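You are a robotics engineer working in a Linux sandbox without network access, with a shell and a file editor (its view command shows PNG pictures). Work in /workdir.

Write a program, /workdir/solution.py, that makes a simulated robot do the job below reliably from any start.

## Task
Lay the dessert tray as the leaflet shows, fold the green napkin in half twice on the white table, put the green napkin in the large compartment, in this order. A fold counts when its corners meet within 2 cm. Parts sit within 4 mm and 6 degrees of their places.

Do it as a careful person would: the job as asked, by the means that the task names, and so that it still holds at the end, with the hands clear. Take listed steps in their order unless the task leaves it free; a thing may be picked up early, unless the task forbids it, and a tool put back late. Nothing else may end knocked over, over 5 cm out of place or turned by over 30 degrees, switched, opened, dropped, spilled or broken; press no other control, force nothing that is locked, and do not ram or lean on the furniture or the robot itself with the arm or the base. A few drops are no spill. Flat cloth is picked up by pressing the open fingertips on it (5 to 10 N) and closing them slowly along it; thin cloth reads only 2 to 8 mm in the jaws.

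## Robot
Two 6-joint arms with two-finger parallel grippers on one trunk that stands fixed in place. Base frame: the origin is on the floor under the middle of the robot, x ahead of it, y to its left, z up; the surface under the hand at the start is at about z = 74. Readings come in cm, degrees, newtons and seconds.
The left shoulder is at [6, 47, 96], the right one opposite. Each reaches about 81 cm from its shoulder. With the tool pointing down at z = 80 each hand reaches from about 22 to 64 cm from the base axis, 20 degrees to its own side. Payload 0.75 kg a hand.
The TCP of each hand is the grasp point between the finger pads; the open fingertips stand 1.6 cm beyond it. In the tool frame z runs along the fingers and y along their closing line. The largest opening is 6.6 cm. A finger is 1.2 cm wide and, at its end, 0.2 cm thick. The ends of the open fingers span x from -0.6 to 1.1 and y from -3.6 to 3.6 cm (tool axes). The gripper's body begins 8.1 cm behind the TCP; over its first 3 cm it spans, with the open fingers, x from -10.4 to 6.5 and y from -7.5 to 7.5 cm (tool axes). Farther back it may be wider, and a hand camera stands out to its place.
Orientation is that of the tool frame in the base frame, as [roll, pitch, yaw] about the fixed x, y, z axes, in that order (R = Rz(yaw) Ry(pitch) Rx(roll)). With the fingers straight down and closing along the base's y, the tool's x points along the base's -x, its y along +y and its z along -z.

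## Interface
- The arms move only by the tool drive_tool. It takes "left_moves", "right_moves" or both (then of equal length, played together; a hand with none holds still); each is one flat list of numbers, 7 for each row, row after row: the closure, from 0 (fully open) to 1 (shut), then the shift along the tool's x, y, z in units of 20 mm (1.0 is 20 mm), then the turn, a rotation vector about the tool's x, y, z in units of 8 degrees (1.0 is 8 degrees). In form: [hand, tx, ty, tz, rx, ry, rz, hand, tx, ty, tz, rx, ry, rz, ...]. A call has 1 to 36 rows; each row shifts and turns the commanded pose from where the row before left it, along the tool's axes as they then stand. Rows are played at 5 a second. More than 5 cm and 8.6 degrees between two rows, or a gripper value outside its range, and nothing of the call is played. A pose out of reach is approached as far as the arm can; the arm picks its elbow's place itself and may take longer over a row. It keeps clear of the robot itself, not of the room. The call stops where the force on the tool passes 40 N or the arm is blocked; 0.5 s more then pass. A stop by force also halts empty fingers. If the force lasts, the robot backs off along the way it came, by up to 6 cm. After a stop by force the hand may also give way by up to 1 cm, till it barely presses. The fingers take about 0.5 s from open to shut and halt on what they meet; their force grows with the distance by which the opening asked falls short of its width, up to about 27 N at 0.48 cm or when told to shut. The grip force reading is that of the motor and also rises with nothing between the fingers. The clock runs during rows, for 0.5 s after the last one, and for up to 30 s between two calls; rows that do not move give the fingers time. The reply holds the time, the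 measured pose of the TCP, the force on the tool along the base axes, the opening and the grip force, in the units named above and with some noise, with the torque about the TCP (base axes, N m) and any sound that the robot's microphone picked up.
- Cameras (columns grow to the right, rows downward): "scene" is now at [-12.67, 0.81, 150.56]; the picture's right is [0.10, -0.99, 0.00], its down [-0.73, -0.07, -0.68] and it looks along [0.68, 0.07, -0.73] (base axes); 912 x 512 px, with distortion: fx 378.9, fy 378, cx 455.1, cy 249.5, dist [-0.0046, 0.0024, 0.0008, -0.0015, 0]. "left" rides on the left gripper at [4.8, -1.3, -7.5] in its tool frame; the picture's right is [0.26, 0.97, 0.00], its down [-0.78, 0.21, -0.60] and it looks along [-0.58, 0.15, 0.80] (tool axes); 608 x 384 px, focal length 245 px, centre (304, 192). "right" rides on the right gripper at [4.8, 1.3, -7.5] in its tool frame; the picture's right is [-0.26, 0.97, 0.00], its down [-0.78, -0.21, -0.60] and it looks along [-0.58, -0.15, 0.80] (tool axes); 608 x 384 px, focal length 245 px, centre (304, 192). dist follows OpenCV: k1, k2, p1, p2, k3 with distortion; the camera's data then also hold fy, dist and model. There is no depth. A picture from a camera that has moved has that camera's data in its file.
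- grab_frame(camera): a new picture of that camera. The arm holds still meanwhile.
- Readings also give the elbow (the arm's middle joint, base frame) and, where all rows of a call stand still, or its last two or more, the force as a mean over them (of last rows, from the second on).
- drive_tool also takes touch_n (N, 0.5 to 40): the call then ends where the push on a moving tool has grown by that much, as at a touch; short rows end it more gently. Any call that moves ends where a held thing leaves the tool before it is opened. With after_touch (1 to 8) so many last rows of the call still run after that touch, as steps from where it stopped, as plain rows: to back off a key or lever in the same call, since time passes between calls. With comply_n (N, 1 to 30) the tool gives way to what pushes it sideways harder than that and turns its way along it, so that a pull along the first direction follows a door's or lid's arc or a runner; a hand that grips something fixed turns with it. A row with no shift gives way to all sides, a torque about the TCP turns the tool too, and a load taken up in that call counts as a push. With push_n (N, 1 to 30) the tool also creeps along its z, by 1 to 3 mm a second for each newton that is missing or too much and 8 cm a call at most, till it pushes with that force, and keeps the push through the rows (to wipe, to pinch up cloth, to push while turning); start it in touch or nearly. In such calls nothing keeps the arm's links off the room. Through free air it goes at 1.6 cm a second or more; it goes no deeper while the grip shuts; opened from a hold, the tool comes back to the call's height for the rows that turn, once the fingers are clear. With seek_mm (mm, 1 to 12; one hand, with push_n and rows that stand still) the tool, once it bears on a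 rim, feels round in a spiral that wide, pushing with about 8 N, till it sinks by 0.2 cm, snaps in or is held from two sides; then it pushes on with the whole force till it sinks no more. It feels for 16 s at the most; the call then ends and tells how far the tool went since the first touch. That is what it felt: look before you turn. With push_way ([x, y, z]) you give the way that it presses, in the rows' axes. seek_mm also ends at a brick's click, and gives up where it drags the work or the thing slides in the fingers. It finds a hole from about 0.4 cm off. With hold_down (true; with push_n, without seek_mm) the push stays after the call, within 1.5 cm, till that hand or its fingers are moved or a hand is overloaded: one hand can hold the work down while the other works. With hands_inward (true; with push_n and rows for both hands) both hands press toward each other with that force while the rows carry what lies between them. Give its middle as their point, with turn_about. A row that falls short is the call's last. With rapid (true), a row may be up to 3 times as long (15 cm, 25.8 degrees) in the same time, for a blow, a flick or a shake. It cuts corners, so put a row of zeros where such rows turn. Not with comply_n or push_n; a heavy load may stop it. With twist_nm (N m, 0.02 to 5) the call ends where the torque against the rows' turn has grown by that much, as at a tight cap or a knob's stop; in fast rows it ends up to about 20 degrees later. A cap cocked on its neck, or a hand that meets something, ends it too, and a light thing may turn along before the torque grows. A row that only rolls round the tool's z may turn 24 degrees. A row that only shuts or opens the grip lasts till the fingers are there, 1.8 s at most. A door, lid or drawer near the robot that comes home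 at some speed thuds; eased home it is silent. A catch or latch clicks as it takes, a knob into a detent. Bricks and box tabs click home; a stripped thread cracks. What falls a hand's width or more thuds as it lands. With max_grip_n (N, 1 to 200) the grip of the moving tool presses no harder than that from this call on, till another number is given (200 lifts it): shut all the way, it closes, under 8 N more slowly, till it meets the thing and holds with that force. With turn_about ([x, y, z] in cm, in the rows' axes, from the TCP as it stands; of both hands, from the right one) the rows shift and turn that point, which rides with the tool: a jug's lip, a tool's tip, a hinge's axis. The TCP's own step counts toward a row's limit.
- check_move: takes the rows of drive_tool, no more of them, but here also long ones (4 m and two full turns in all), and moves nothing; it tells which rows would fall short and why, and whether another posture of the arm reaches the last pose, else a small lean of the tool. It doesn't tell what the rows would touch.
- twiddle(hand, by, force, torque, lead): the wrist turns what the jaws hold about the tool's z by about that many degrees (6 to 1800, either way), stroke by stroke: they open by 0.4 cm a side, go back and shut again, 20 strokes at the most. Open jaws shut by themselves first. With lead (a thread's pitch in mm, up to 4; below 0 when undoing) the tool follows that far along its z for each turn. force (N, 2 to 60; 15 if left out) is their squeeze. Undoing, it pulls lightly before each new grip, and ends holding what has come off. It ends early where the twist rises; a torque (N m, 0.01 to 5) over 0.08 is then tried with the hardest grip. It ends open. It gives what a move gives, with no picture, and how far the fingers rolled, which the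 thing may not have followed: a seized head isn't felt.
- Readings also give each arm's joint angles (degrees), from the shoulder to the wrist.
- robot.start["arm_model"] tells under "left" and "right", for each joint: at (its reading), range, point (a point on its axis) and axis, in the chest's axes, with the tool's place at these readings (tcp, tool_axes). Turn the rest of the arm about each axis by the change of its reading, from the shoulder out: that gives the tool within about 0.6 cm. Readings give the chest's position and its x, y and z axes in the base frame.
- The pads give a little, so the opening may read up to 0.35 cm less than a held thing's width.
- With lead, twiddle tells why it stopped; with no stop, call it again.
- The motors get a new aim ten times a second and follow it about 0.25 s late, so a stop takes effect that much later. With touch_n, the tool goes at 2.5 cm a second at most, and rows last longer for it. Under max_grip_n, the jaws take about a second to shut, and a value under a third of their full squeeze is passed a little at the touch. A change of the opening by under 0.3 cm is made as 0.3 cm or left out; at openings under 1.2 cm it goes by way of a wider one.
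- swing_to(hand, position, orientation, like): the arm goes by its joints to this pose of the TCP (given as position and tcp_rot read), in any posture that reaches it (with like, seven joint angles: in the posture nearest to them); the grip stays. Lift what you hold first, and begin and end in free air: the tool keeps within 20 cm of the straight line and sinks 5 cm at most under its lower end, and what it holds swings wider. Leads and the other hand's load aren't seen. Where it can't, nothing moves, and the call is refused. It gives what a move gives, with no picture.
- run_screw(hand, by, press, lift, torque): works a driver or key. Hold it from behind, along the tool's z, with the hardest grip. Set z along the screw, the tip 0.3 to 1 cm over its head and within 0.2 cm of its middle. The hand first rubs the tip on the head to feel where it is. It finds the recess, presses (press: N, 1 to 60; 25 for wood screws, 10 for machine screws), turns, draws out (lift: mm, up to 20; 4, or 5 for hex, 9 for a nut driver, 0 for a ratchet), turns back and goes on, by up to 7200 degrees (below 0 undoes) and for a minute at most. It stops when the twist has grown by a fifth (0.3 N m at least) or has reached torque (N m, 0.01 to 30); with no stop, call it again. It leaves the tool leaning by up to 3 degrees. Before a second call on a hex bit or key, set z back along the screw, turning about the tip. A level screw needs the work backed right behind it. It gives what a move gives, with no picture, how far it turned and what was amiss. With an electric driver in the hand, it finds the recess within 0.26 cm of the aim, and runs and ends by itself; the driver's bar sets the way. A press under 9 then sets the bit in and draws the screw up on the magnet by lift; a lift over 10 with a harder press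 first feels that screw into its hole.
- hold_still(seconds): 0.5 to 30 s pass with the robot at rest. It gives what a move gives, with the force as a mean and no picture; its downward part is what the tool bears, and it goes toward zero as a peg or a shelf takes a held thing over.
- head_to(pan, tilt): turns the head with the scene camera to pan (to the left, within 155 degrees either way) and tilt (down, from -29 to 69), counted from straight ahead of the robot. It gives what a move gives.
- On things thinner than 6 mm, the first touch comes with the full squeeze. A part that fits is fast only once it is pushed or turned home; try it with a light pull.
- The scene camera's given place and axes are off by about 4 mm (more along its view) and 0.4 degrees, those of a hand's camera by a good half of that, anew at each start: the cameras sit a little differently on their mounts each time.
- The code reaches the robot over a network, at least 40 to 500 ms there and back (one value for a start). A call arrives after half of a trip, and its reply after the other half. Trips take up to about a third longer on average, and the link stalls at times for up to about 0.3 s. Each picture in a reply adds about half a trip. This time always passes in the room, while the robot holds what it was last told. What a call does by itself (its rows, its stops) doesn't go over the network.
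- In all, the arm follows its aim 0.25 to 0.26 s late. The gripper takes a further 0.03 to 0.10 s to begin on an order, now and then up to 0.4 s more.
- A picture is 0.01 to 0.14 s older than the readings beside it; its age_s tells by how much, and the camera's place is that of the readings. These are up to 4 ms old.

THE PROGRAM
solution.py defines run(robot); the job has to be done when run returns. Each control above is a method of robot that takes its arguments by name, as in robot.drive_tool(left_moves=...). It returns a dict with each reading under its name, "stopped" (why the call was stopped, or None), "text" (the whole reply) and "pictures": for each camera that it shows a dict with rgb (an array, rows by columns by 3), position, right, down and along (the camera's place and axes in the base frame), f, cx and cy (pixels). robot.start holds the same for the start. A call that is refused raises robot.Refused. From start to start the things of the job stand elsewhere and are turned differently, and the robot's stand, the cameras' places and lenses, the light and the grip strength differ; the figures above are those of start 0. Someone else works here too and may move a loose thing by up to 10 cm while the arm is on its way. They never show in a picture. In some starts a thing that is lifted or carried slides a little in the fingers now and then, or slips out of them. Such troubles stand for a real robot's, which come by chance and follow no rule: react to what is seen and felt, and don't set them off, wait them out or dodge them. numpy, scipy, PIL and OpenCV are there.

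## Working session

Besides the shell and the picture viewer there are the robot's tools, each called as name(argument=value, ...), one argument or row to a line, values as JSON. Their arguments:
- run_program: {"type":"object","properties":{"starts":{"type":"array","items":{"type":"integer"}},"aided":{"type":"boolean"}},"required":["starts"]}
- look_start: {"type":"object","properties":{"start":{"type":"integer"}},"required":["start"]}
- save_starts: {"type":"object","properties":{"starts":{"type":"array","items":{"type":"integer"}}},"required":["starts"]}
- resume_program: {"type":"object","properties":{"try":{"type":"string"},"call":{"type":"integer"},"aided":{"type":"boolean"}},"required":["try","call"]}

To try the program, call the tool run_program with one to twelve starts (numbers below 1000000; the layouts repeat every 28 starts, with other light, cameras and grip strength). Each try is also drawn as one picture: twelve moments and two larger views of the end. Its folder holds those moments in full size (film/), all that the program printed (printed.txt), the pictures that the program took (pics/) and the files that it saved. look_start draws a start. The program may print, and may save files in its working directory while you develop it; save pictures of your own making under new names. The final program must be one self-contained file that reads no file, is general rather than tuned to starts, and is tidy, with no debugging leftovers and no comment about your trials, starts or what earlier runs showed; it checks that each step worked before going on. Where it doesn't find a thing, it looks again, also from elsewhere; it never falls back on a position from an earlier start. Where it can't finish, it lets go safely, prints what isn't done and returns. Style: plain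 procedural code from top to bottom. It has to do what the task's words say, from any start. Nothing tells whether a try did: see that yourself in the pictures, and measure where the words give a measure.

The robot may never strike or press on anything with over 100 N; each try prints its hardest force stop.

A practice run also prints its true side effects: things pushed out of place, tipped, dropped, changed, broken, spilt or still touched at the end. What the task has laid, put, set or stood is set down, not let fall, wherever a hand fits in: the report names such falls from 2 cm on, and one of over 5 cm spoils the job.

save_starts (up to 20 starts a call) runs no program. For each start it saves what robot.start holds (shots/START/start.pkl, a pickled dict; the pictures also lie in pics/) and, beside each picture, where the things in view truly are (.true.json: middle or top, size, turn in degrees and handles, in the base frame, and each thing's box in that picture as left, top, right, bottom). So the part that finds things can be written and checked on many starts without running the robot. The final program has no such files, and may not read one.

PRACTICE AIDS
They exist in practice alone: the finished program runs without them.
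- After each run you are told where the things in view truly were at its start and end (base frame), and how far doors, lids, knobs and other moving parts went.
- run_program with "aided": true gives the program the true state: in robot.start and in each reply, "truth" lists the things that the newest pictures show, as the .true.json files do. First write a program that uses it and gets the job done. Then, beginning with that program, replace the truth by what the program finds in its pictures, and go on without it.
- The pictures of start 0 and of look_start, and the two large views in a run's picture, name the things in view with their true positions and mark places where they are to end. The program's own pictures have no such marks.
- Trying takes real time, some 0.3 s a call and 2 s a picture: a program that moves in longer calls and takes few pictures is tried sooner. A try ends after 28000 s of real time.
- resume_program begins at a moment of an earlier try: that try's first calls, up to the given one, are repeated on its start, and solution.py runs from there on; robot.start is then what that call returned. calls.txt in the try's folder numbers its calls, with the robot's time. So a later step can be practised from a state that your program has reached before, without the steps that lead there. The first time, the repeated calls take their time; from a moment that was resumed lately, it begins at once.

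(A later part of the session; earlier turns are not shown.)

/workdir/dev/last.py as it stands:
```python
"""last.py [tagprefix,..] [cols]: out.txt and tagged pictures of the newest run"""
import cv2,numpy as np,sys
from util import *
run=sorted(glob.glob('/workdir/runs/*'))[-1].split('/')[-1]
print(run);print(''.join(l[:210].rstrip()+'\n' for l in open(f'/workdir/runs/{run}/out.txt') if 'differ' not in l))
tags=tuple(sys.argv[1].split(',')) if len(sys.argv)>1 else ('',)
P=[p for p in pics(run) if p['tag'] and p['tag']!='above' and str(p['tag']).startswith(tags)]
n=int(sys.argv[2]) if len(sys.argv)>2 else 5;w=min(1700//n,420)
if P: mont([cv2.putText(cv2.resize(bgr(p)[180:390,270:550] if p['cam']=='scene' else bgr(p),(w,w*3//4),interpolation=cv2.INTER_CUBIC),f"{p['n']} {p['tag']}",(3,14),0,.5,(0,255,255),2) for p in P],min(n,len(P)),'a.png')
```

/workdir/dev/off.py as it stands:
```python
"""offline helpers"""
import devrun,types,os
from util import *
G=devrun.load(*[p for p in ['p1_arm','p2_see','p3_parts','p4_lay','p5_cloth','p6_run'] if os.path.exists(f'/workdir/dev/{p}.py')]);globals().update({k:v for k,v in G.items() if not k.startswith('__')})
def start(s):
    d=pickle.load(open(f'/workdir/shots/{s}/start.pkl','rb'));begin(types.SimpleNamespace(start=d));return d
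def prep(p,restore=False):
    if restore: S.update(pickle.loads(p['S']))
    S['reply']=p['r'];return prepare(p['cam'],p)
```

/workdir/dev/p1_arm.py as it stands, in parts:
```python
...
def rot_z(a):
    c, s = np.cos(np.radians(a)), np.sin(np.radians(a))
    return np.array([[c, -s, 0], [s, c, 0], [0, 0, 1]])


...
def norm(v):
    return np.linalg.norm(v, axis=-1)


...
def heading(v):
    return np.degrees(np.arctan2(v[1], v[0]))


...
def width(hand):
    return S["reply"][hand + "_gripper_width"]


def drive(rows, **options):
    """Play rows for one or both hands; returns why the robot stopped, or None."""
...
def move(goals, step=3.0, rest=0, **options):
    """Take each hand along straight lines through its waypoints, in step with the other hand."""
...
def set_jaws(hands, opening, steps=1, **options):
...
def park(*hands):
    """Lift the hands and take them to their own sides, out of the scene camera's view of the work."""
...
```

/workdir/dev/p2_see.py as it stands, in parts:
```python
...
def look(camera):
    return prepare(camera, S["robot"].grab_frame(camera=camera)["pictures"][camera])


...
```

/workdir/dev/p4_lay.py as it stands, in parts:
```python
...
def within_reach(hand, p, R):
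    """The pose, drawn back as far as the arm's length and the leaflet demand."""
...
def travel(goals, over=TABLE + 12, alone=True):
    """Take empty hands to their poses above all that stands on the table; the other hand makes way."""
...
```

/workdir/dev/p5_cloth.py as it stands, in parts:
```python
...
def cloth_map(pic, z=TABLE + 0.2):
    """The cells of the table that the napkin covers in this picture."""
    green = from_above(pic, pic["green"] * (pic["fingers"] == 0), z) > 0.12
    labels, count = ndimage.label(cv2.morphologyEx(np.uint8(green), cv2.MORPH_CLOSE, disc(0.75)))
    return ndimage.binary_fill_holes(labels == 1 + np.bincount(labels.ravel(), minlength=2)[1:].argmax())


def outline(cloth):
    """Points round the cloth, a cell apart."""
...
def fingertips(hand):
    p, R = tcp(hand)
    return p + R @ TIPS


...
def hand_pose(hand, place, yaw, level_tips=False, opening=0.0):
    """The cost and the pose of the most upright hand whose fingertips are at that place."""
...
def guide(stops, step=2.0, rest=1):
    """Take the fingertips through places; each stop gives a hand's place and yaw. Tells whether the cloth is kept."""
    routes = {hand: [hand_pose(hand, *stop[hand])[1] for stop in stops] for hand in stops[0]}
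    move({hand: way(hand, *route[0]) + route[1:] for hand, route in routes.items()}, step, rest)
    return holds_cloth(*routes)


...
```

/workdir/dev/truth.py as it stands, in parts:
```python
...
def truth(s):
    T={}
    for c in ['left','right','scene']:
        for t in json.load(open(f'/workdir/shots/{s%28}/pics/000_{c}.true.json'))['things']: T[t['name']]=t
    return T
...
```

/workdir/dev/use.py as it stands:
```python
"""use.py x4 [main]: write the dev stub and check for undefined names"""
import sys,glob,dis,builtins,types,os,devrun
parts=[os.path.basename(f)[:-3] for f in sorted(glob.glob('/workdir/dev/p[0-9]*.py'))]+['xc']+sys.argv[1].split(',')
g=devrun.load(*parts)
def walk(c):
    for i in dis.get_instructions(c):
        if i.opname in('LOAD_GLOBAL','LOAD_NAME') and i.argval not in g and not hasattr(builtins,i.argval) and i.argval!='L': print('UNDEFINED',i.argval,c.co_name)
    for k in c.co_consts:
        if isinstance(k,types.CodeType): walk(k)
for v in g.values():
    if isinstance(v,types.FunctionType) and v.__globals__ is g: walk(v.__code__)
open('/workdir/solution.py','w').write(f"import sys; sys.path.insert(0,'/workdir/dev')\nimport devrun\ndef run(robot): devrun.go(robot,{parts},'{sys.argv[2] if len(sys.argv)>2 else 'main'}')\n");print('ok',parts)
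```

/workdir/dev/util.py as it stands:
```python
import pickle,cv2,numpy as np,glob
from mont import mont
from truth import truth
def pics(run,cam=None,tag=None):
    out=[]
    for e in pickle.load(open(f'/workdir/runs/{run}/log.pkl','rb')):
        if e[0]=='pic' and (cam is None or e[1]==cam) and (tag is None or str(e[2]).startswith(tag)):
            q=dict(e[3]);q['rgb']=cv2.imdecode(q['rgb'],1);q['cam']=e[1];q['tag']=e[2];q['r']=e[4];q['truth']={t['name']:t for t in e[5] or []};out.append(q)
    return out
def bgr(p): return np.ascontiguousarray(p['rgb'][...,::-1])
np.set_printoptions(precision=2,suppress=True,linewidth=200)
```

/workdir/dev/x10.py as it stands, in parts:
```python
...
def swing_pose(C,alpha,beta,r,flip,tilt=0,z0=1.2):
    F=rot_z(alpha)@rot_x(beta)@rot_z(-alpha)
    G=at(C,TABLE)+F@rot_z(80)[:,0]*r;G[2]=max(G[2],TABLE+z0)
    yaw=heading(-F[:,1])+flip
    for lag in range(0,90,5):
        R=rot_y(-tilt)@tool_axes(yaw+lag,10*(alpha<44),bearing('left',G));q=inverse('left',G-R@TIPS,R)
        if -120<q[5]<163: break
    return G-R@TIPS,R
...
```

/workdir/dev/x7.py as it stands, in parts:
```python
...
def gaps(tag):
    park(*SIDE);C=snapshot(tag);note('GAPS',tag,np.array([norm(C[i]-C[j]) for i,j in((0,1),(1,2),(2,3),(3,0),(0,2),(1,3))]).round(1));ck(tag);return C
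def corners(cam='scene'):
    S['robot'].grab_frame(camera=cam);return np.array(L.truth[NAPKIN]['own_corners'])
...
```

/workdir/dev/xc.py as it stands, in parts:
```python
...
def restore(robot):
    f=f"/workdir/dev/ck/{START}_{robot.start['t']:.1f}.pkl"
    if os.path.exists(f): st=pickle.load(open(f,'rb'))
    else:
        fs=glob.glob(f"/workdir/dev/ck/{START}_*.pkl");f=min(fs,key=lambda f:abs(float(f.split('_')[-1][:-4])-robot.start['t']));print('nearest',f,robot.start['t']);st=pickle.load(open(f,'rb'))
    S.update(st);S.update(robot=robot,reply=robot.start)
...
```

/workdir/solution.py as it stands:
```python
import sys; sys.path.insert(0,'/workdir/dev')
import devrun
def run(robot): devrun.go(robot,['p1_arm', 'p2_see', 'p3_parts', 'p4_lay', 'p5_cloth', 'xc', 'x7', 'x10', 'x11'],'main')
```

```bash
cd /workdir/dev; python last.py s 5
```

```text
033_start0
4 a K [[49.7, -4.2], [50.3, -4.3], [53.9, 16.5], [53.4, 18.3]] inner-outer [ 0.5 -1.8] [ 0.6 -0.1] top 85.8 G [44.52 12.84 83.8 ] 0.18
6 b K [[49.7, -4.2], [50.3, -4.3], [54.5, 8.4], [54.4, 10.2]] inner-outer [ 0.1 -1.8] [ 0.6 -0.1] top 85.1 G [43.66  6.8  82.99] 0.18
8 c K [[49.7, -4.2], [50.3, -4.3], [52.7, 2.1], [53.1, 3.9]] inner-outer [-0.4 -1.8] [ 0.6 -0.1] top 84.0 G [40.69  2.23 81.92] 0.18
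10 d K [[49.7, -4.2], [50.1, -4.5], [50.9, -3.2], [51.6, -1.8]] inner-outer [-0.7 -1.4] [ 0.4 -0.3] top 82.2 G [37.55 -0.86 79.98] 0.21
12 high K [[49.7, -4.2], [50.2, -4.5], [49.9, -4.7], [50.8, -3.3]] inner-outer [-0.9 -1.4] [ 0.5 -0.3] top 76.9 G [35.57 -2.57 75.25] 0.18
14 lifted K [[49.4, -4.6], [49.3, -5.2], [45.0, -6.1], [45.8, -5.2]] inner-outer [-0.8 -0.9] [-0.1 -0.6] top 77.9 G [35.58 -2.54 75.5 ] 0.18
16 over K [[48.9, -5.2], [48.8, -5.8], [44.5, -6.7], [45.3, -5.8]] inner-outer [-0.8 -0.9] [-0.1 -0.6] top 77.5 G [33.55 -2.92 75.  ] 0.18
18 back K [[49.3, -5.0], [49.3, -5.6], [45.2, -6.7], [46.0, -5.7]] inner-outer [-0.8 -1. ] [ 0.  -0.6] top 77.8 G [35.3  -2.55 75.  ] 0.18
20 pull K [[50.6, -4.9], [50.6, -5.5], [46.8, -7.0], [47.5, -6.0]] inner-outer [-0.7 -1. ] [ 0.  -0.6] top 77.7 G [35.78 -4.58 75.26] 0.18
22 push K [[50.5, -4.9], [50.4, -5.5], [46.4, -6.6], [46.8, -5.5]] inner-outer [-0.4 -1.1] [-0.1 -0.6] top 77.8 G [35.22 -0.8  75.11] 0.18
24 back K [[50.5, -4.9], [50.5, -5.5], [46.4, -6.6], [46.9, -5.5]] inner-outer [-0.5 -1.1] [ 0.  -0.6] top 77.8 G [35.47 -2.52 75.3 ] 0.18
26 rev K [[52.8, -3.0], [52.9, -3.6], [51.3, -3.3], [51.3, -1.6]] inner-outer [ 0.  -1.7] [ 0.1 -0.6] top 77.7 G [44.39  2.4  75.34] 0.18
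28 low K [[48.3, -8.0], [48.1, -8.6], [44.3, -9.0], [45.2, -7.8]] inner-outer [-0.9 -1.2] [-0.2 -0.6] top 77.9 G [35.57 -2.58 75.03] 0.18
30 rev K [[48.2, -8.0], [48.1, -8.6], [54.4, 1.9], [54.9, 8.5]] inner-outer [-0.5 -6.6] [-0.1 -0.6] top 79.1 G [47.48 14.77 77.18] 0.18
33 undone K [[48.1, -4.9], [48.0, -5.4], [50.3, 28.0], [49.7, 28.4]] inner-outer [ 0.6 -0.4] [-0.1 -0.5] top 76.9 G [35.01 27.05 75.32] 0.21
real 248
```

View /workdir/dev/a.png

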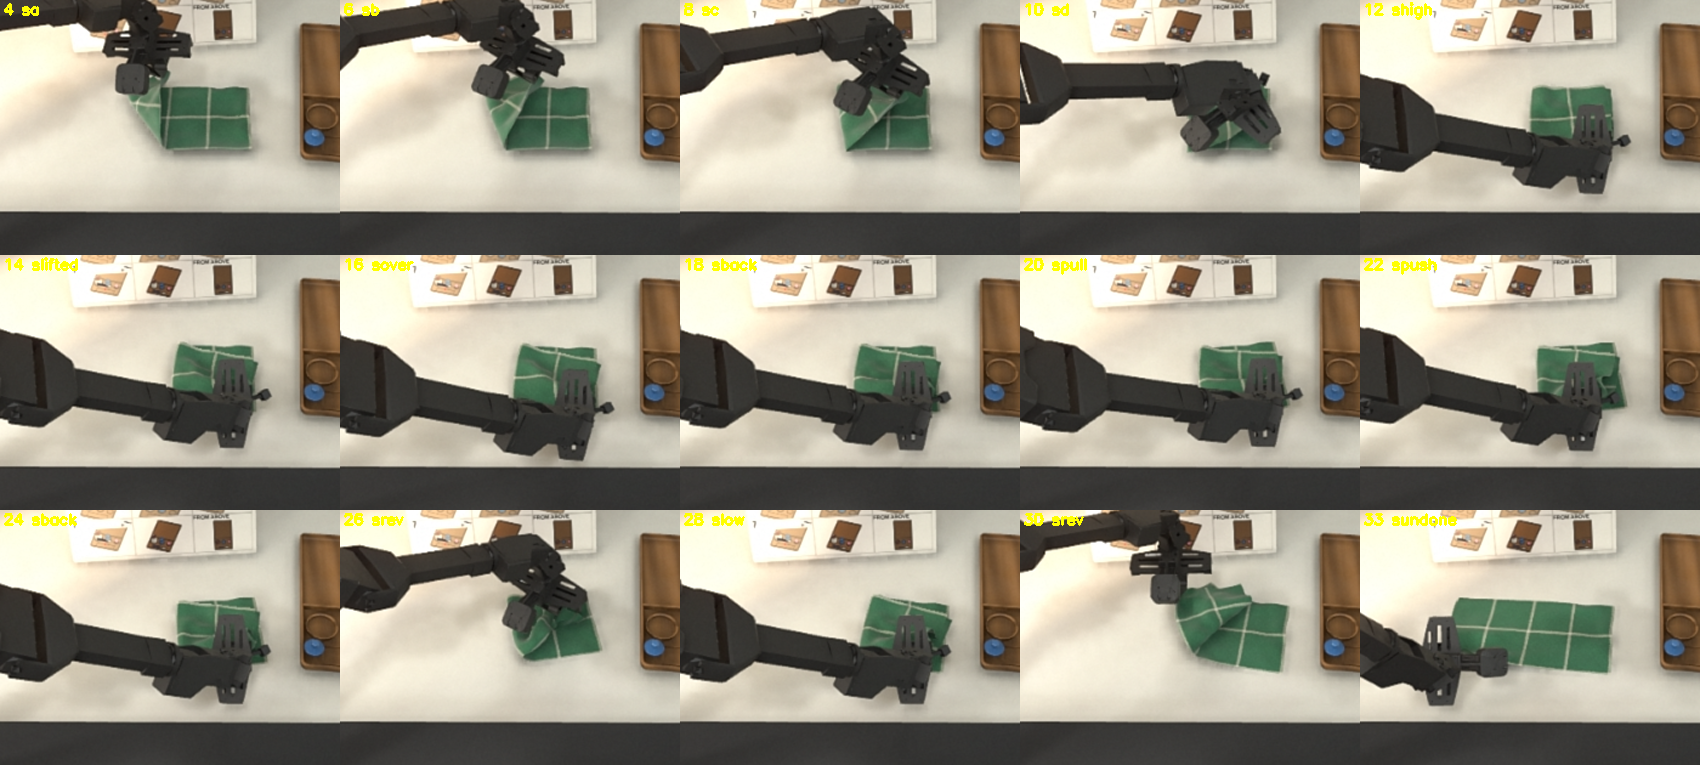

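```bash
cd /workdir/dev; cat lay28.py; python lay28.py; ls -la a.png; python - <<'E'
from off import *
for s in range(28):
    T=truth(s);t=T[TRAY];c=T['large compartment'];l=T['dessert tray leaflet'];w=T['white table']
    print(s,'tray',t['centre'][:2],t['yaw'],'comp',(c.get('top') or c.get('centre'))[:2],'leaf',l['centre'][:2],l['yaw'],'table',w.get('top',w.get('centre'))[:2],w['size'][:2])
E
```

```text
from off import *
def panel(s,k=3.0):
    T=truth(s);im=np.full((int(95*k),int(90*k*1.0)+int(30*k),3),90,np.uint8)
    to=lambda p:(int((30-p[1])*k),int((100-p[0])*k))
    def box(c,size,yaw,col,th=-1):
        P=np.array([to(np.array(c[:2])+rot_z(yaw)[:2,:2]@(np.array(size[:2])/2*q)) for q in((1,1),(1,-1),(-1,-1),(-1,1))]);cv2.fillPoly(im,[P],col)
    t=T.get('white table');t and box(t['top'],t['size'],t['yaw'],(230,230,230))
    t=T[TRAY];box(t['centre'],t['size'],t['yaw'],(40,80,130));tray=np.r_[t['centre'][:2],t['yaw']]
    c=from_tray(COMPARTMENT,tray);box(c,(21,21),t['yaw'],(60,170,60))
    for n in (GLASS,JUG,MACARON): cv2.circle(im,to(from_tray(PARTS[n]['place'],tray)),int(PARTS[n]['radius']*k),(255,150,0),-1)
    t=T.get('dessert tray leaflet');t and box(t['centre'],t['size'],t['yaw'],(180,180,255))
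    for n,t in T.items():
        if n not in list(PARTS)+[TRAY,NAPKIN,'white table','large compartment','dessert tray leaflet']: print(s,n,t)
    for r in(58,72): cv2.circle(im,to((6,-47)),int(r*k),(0,0,255),1);cv2.circle(im,to((6,47)),int(r*k),(255,0,0),1)
    cv2.putText(im,f"{s} yaw {tray[2]:.0f}",(3,im.shape[0]-5),0,.6,(0,255,255),2);return im,to,tray,T
if __name__=='__main__':
    mont([panel(s,2.5)[0] for s in range(28)],6,'a.png')
    for s in range(28):
        T=truth(s);t=T.get('white table',{'top':[0,0]});print(s,T[TRAY]['centre'][:2],T[TRAY]['yaw'],'table y',t['top'][1]-61,t['top'][1]+61,'x',round(t['top'][0]-31.3,1))
0 [49.9, -26.4] -95.0 table y -51.0 71.0 x 21.2
1 [54.5, -40.3] 4.0 table y -61.0 61.0 x 31.2
2 [37.9, -40.8] 178.0 table y -61.0 61.0 x 21.2
3 [44.5, -46.2] -172.0 table y -66.0 56.0 x 26.2
4 [52.4, -30.1] 178.0 table y -51.0 71.0 x 31.2
5 [57.8, -28.3] 75.0 table y -51.0 71.0 x 21.2
6 [50.7, -35.6] -100.0 table y -56.0 66.0 x 26.2
7 [51.2, -25.5] -88.0 table y -51.0 71.0 x 31.2
8 [54.0, -35.0] -80.0 table y -56.0 66.0 x 26.2
9 [51.4, -35.3] -18.0 table y -56.0 66.0 x 26.2
10 [57.2, -34.3] -89.0 table y -51.0 71.0 x 26.2
11 [48.8, -26.7] -87.0 table y -51.0 71.0 x 21.2
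12 [48.6, -44.9] 87.0 table y -61.0 61.0 x 21.2
13 [61.4, -30.6] -91.0 table y -56.0 66.0 x 26.2
14 [51.4, -42.1] -86.0 table y -66.0 56.0 x 26.2
15 [39.2, -25.6] -177.0 table y -61 61 x -31.3
16 [45.5, -36.1] -91.0 table y -61.0 61.0 x 21.2
17 [55.3, -23.9] -102.0 table y -46.0 76.0 x 26.2
18 [48.3, -28.4] -180.0 table y -51.0 71.0 x 21.2
19 [41.5, -35.6] -178.0 table y -61 61 x -31.3
20 [49.3, -33.7] -91.0 table y -51.0 71.0 x 21.2
21 [48.5, -42.2] -101.0 table y -66.0 56.0 x 26.2
22 [52.1, -37.4] -98.0 table y -61.0 61.0 x 31.2
23 [58.2, -38.3] 80.0 table y -61.0 61.0 x 21.2
24 [54.7, -26.5] -94.0 table y -51.0 71.0 x 21.2
25 [53.8, -35.0] 175.0 table y -56.0 66.0 x 31.2
26 [48.6, -42.6] -80.0 table y -66.0 56.0 x 26.2
27 [48.1, -41.1] -94.0 table y -56.0 66.0 x 26.2
-rw-r--r-- 1 agent agent 198766 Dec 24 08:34 a.png
0 tray [49.9, -26.4] -95.0 comp [57.1, -27.1] leaf [71.9, 15.4] -86.0 table [52.5, 10.0] [122.0, 62.6]Traceback (most recent call last):
  File "<stdin>", line 3, in <module>
KeyError: 'dessert tray leaflet'
```

View /workdir/dev/a.png

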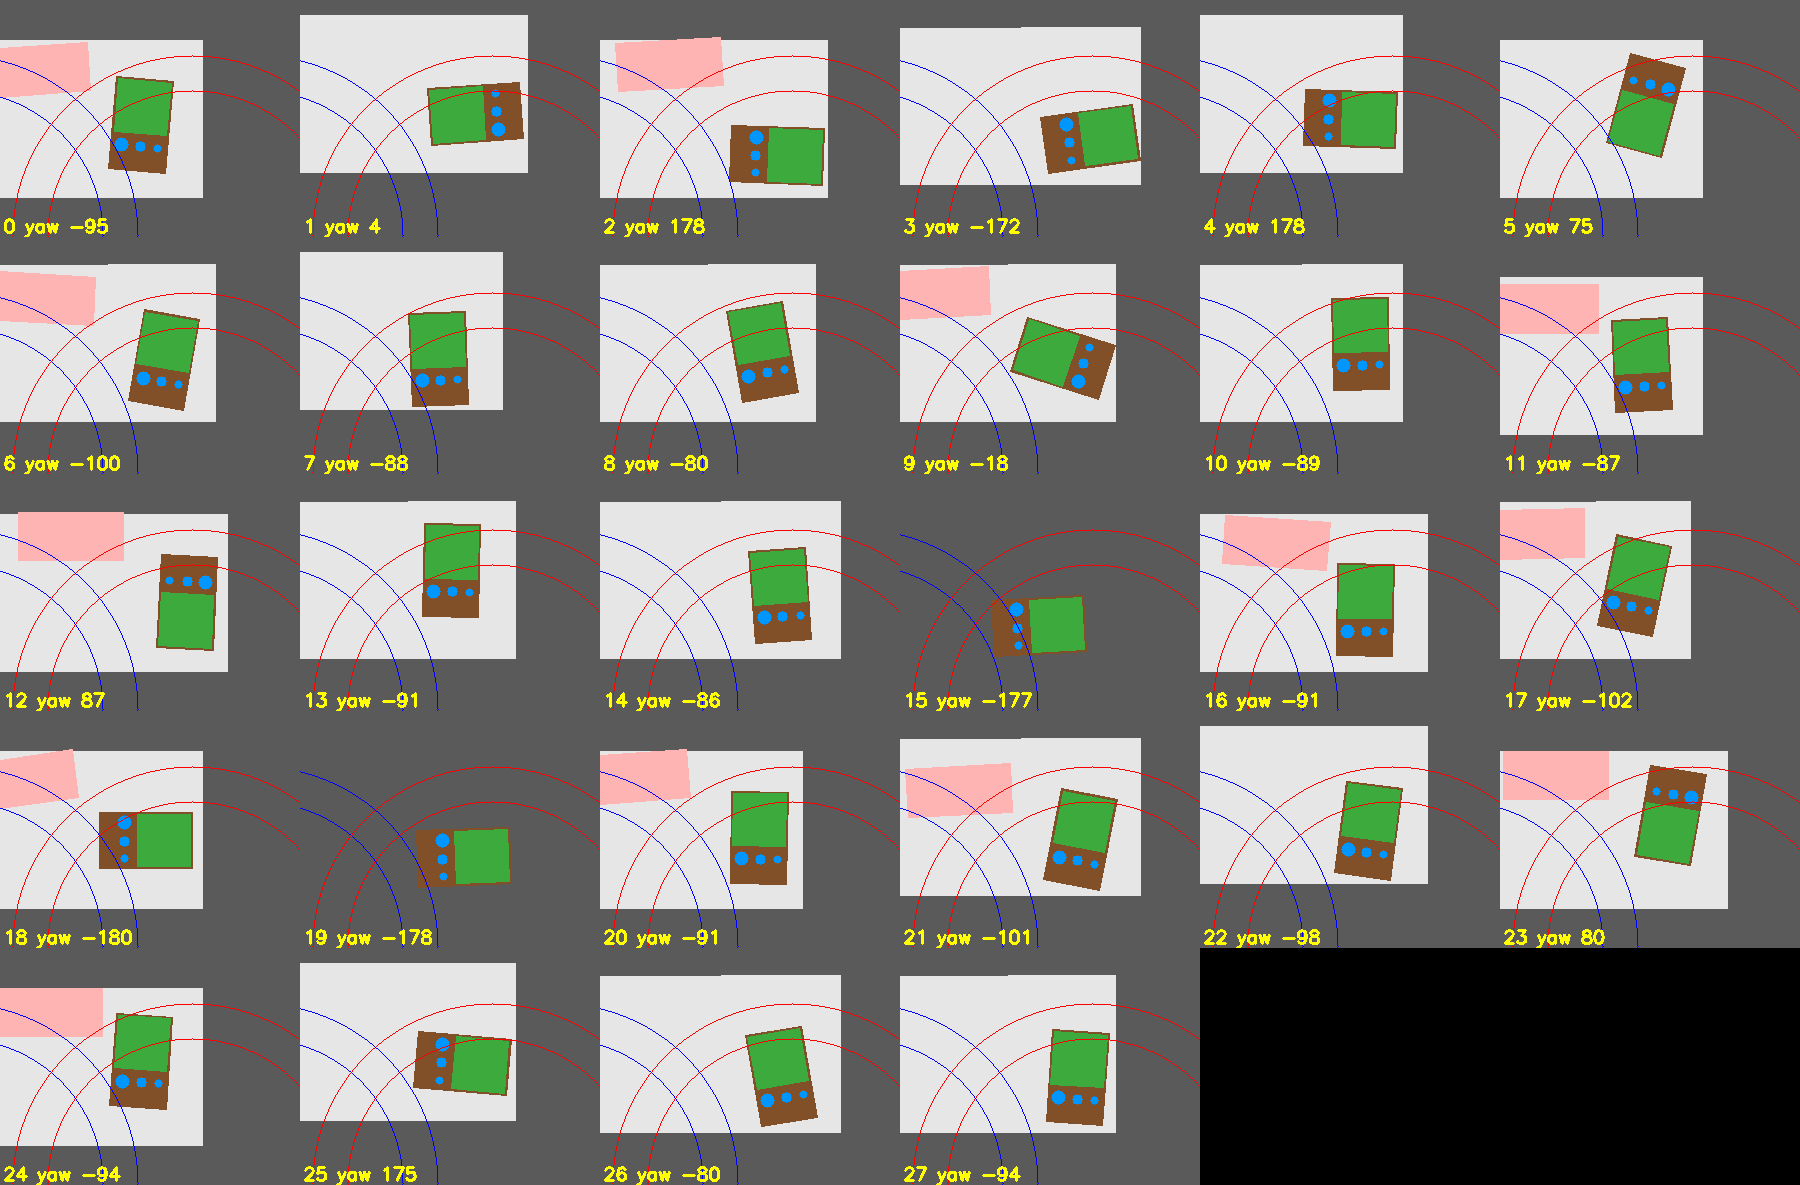

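```bash
cd /workdir/dev; cat > x12.py <<'E'
def gather(hand,pin,inward,depth=0.3,opening=6.6,n=8):
    w=rot_z(inward)[:,0]
    c,(p,R)=min((hand_pose(hand,at(pin,TABLE)-opening/2*w,inward+s,True,OPENING) for s in(90,-90)),key=lambda o:o[0])
    S['closure'][hand]=1-opening/OPENING
    travel({hand:within_reach(hand,p+5*UP,R)},alone=False)
    move({hand:[(p+0.8*UP,R)]},step=1.5,rest=1);f0=S['reply'][hand+'_force'][2]
    move({hand:[(p-depth*UP,R)]},step=0.5,rest=1);f1=S['reply'][hand+'_force'][2]
    drive({hand:[np.r_[c,opening/2/n*w@R/2,0,0,0] for c in np.linspace(S['closure'][hand],1,n+1)[1:]]+[[1,0,0,0,0,0,0]]});S['closure'][hand]=1
    yaw=heading(-R[:,0])
    note('GATHER',c,int(yaw),'lean',int(np.degrees(np.arcsin(-R[2,0]))),'f',f1-f0,'tips',fingertips(hand)-at(pin,TABLE),'w',width(hand))
    return yaw
def kk(tag,cam='scene'):
    L.tag='s'+tag;C=corners(cam);L.tag='';note(tag,'K',C.mean(0).round(1),(C-C.mean(0))[:,:2].round(1).tolist(),'gap',max(norm(a-b) for a in C for b in C),'open',L.truth[NAPKIN]['lies_open'],width('right'))
def do_swing():
    G=fingertips('left');C=(G+fingertips('right'))[:2]/2-[2.2,0]
    set_jaws(['right'],2.0,2);p,R=tcp('right');move({'right':[(p-5*R[:,2]-[1,0,0],R),(p-6*R[:,2]+[0,-22,12],R)]},step=2.5)
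    move({'left':[swing_pose(C,a,b,r,0,t) for a,b,r,t in [(45,45,15,25),(42,90,15,0),(32,120,15,0),(22,135,15,0),(12,147,15,0),(4,160,15,15),(0,172,15.2,30),(-0.5,180,15.3,35)]]},step=1.5)
    set_jaws(['left'],2.0,2);p,R=tcp('left');move({'left':[(p-5*R[:,2]-[1,0,0],R),(p-6*R[:,2]+[0,0,8],R)]},step=1.5)
    gaps('swung');return C
def main(robot):
    restore(robot);do_swing()
    ring=outline(cloth_map(look('scene')));C=ring[(ring@[1,-1]).argmin()];note('C',C);o=rot_z(-45)[:2,0]
    pin=C+4.5*o;yaw=gather('right',pin,-45);kk('g');kk('g','right')
    guide([{'right':(at(pin+a*o,TABLE+z),yaw)} for a,z in((0,2),(1.5,7),(5,12))],1.5,1);kk('half')
    guide([{'right':(at(pin+a*o,TABLE+z),yaw)} for a,z in((11,17),(18,22))],1.5,4);kk('hang');kk('hang','right')
    guide([{'right':(at(pin+a*o,TABLE+z),yaw)} for a,z in((24,21),(21,18.5),(15,17),(8,13))],1.5);kk('down1')
    guide([{'right':(at(pin+a*o,TABLE+z),yaw)} for a,z in((3,7),(0,1.2))],1.5);kk('down2')
    set_jaws(['right'],4,3);p,R=tcp('right');move({'right':[(p+6*UP,R)]},step=1.2);park('right');kk('end')
E
python use.py x7,x10,x12
```

```text
ok ['p1_arm', 'p2_see', 'p3_parts', 'p4_lay', 'p5_cloth', 'xc', 'x7', 'x10', 'x12']
```

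resume_program(
  try="032_start0",
  call=113,
  aided=true,
)

```text
start 0: the program ran to its end; ended at 421 s after 33 calls; force stops 1, the hardest at 40 N; side effects: none; picture: runs/034_start0/film.png
truly, at the start (base frame, cm): dessert tray middle [49.9, -26.4, 75.0], turned -95.0 degrees; mousse glass middle [43.3, 8.3, 77.2], turned 62.0 degrees; cherry middle [34.7, 3.6, 75.0], turned -52.0 degrees; cream jug middle [46.9, -6.0, 76.5], turned -125.0 degrees; jug lid middle [55.7, -5.9, 75.3], turned -72.0 degrees; macaron middle [55.5, 1.4, 75.0], turned -144.0 degrees; small spoon middle [28.4, 12.0, 74.5], turned 133.0 degrees; green napkin middle [46.1, 29.7, 76.3], its own corners [[51.5, 28.7, 74.1], [48.9, 20.3, 74.1], [41.5, 24.0, 74.1], [47.7, 41.0, 74.1]], 21% lying open; white table top [52.5, 10.0, 74.0], turned -90.0 degrees; large compartment top [57.1, -27.1, 74.5], turned -95.0 degrees; dessert tray leaflet middle [71.9, 15.4, 87.3], turned -86.0 degrees
truly, at the end (base frame, cm): dessert tray middle [49.9, -26.4, 75.0], turned -95.0 degrees; mousse glass middle [60.5, 80.9, 77.2], turned 132.0 degrees; cherry middle [47.5, 82.1, 75.0], turned 45.0 degrees; cream jug middle [41.4, -26.3, 77.5], turned -143.0 degrees; jug lid middle [36.8, -16.5, 75.9], turned -68.0 degrees; macaron middle [42.3, 82.2, 75.0], turned -58.0 degrees; small spoon middle [36.8, 79.2, 74.5], turned -120.0 degrees; green napkin middle [42.2, 3.3, 74.3], its own corners [[49.5, -4.2, 74.1], [49.9, -4.5, 74.2], [49.7, -5.0, 74.2], [50.7, -3.6, 74.6]], 26% lying open; white table top [52.5, 10.0, 74.0], turned -90.0 degrees; large compartment top [57.1, -27.1, 74.5], turned -95.0 degrees
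```

```bash
cd /workdir/dev; python last.py s 5
```

```text
034_start0
9 swung open 0.26 top 76.1 [[49.5, -4.2, 74.1], [49.9, -4.5, 74.2], [49.7, -5.0, 74.2], [50.7, -3.6, 74.6]] w 1.98 1.98 real 48
9 GAPS swung [0.5 0.5 1.8 1.4 0.8 1.3]
10 CHECKPOINT swung 357.6
11 C [33.72 11.15]
  STOP 12 travel>move>follow>drive stopped in row 15 (right hand): the force on the tool passed its limit at 40 N (the readings are from after the stop) (hand on the other arm); the com
16 GATHER 2.13 -135 lean -29 f -0.2 tips [-0.45 -0.39  7.82] w 0.0
17 g K [50.  -4.3 74.3] [[-0.5, 0.1], [-0.1, -0.2], [-0.2, -0.7], [0.8, 0.7]] gap 1.77 open 0.26 0.0
18 g K [50.  -4.3 74.3] [[-0.5, 0.1], [-0.1, -0.2], [-0.2, -0.7], [0.8, 0.7]] gap 1.77 open 0.26 0.0
20 half K [50.  -4.3 74.3] [[-0.5, 0.1], [-0.1, -0.2], [-0.2, -0.7], [0.8, 0.7]] gap 1.77 open 0.26 0.0
22 hang K [50.  -4.3 74.3] [[-0.5, 0.1], [-0.1, -0.2], [-0.2, -0.7], [0.8, 0.7]] gap 1.77 open 0.26 0.0
23 hang K [50.  -4.3 74.3] [[-0.5, 0.1], [-0.1, -0.2], [-0.2, -0.7], [0.8, 0.7]] gap 1.77 open 0.26 0.0
26 down1 K [50.  -4.3 74.3] [[-0.5, 0.1], [-0.1, -0.2], [-0.2, -0.7], [0.8, 0.7]] gap 1.77 open 0.26 0.0
29 down2 K [50.  -4.3 74.3] [[-0.5, 0.1], [-0.1, -0.2], [-0.2, -0.7], [0.8, 0.7]] gap 1.77 open 0.26 0.0
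33 end K [50.  -4.3 74.3] [[-0.5, 0.1], [-0.1, -0.2], [-0.2, -0.7], [0.8, 0.7]] gap 1.77 open 0.26 3.99
real 91
```

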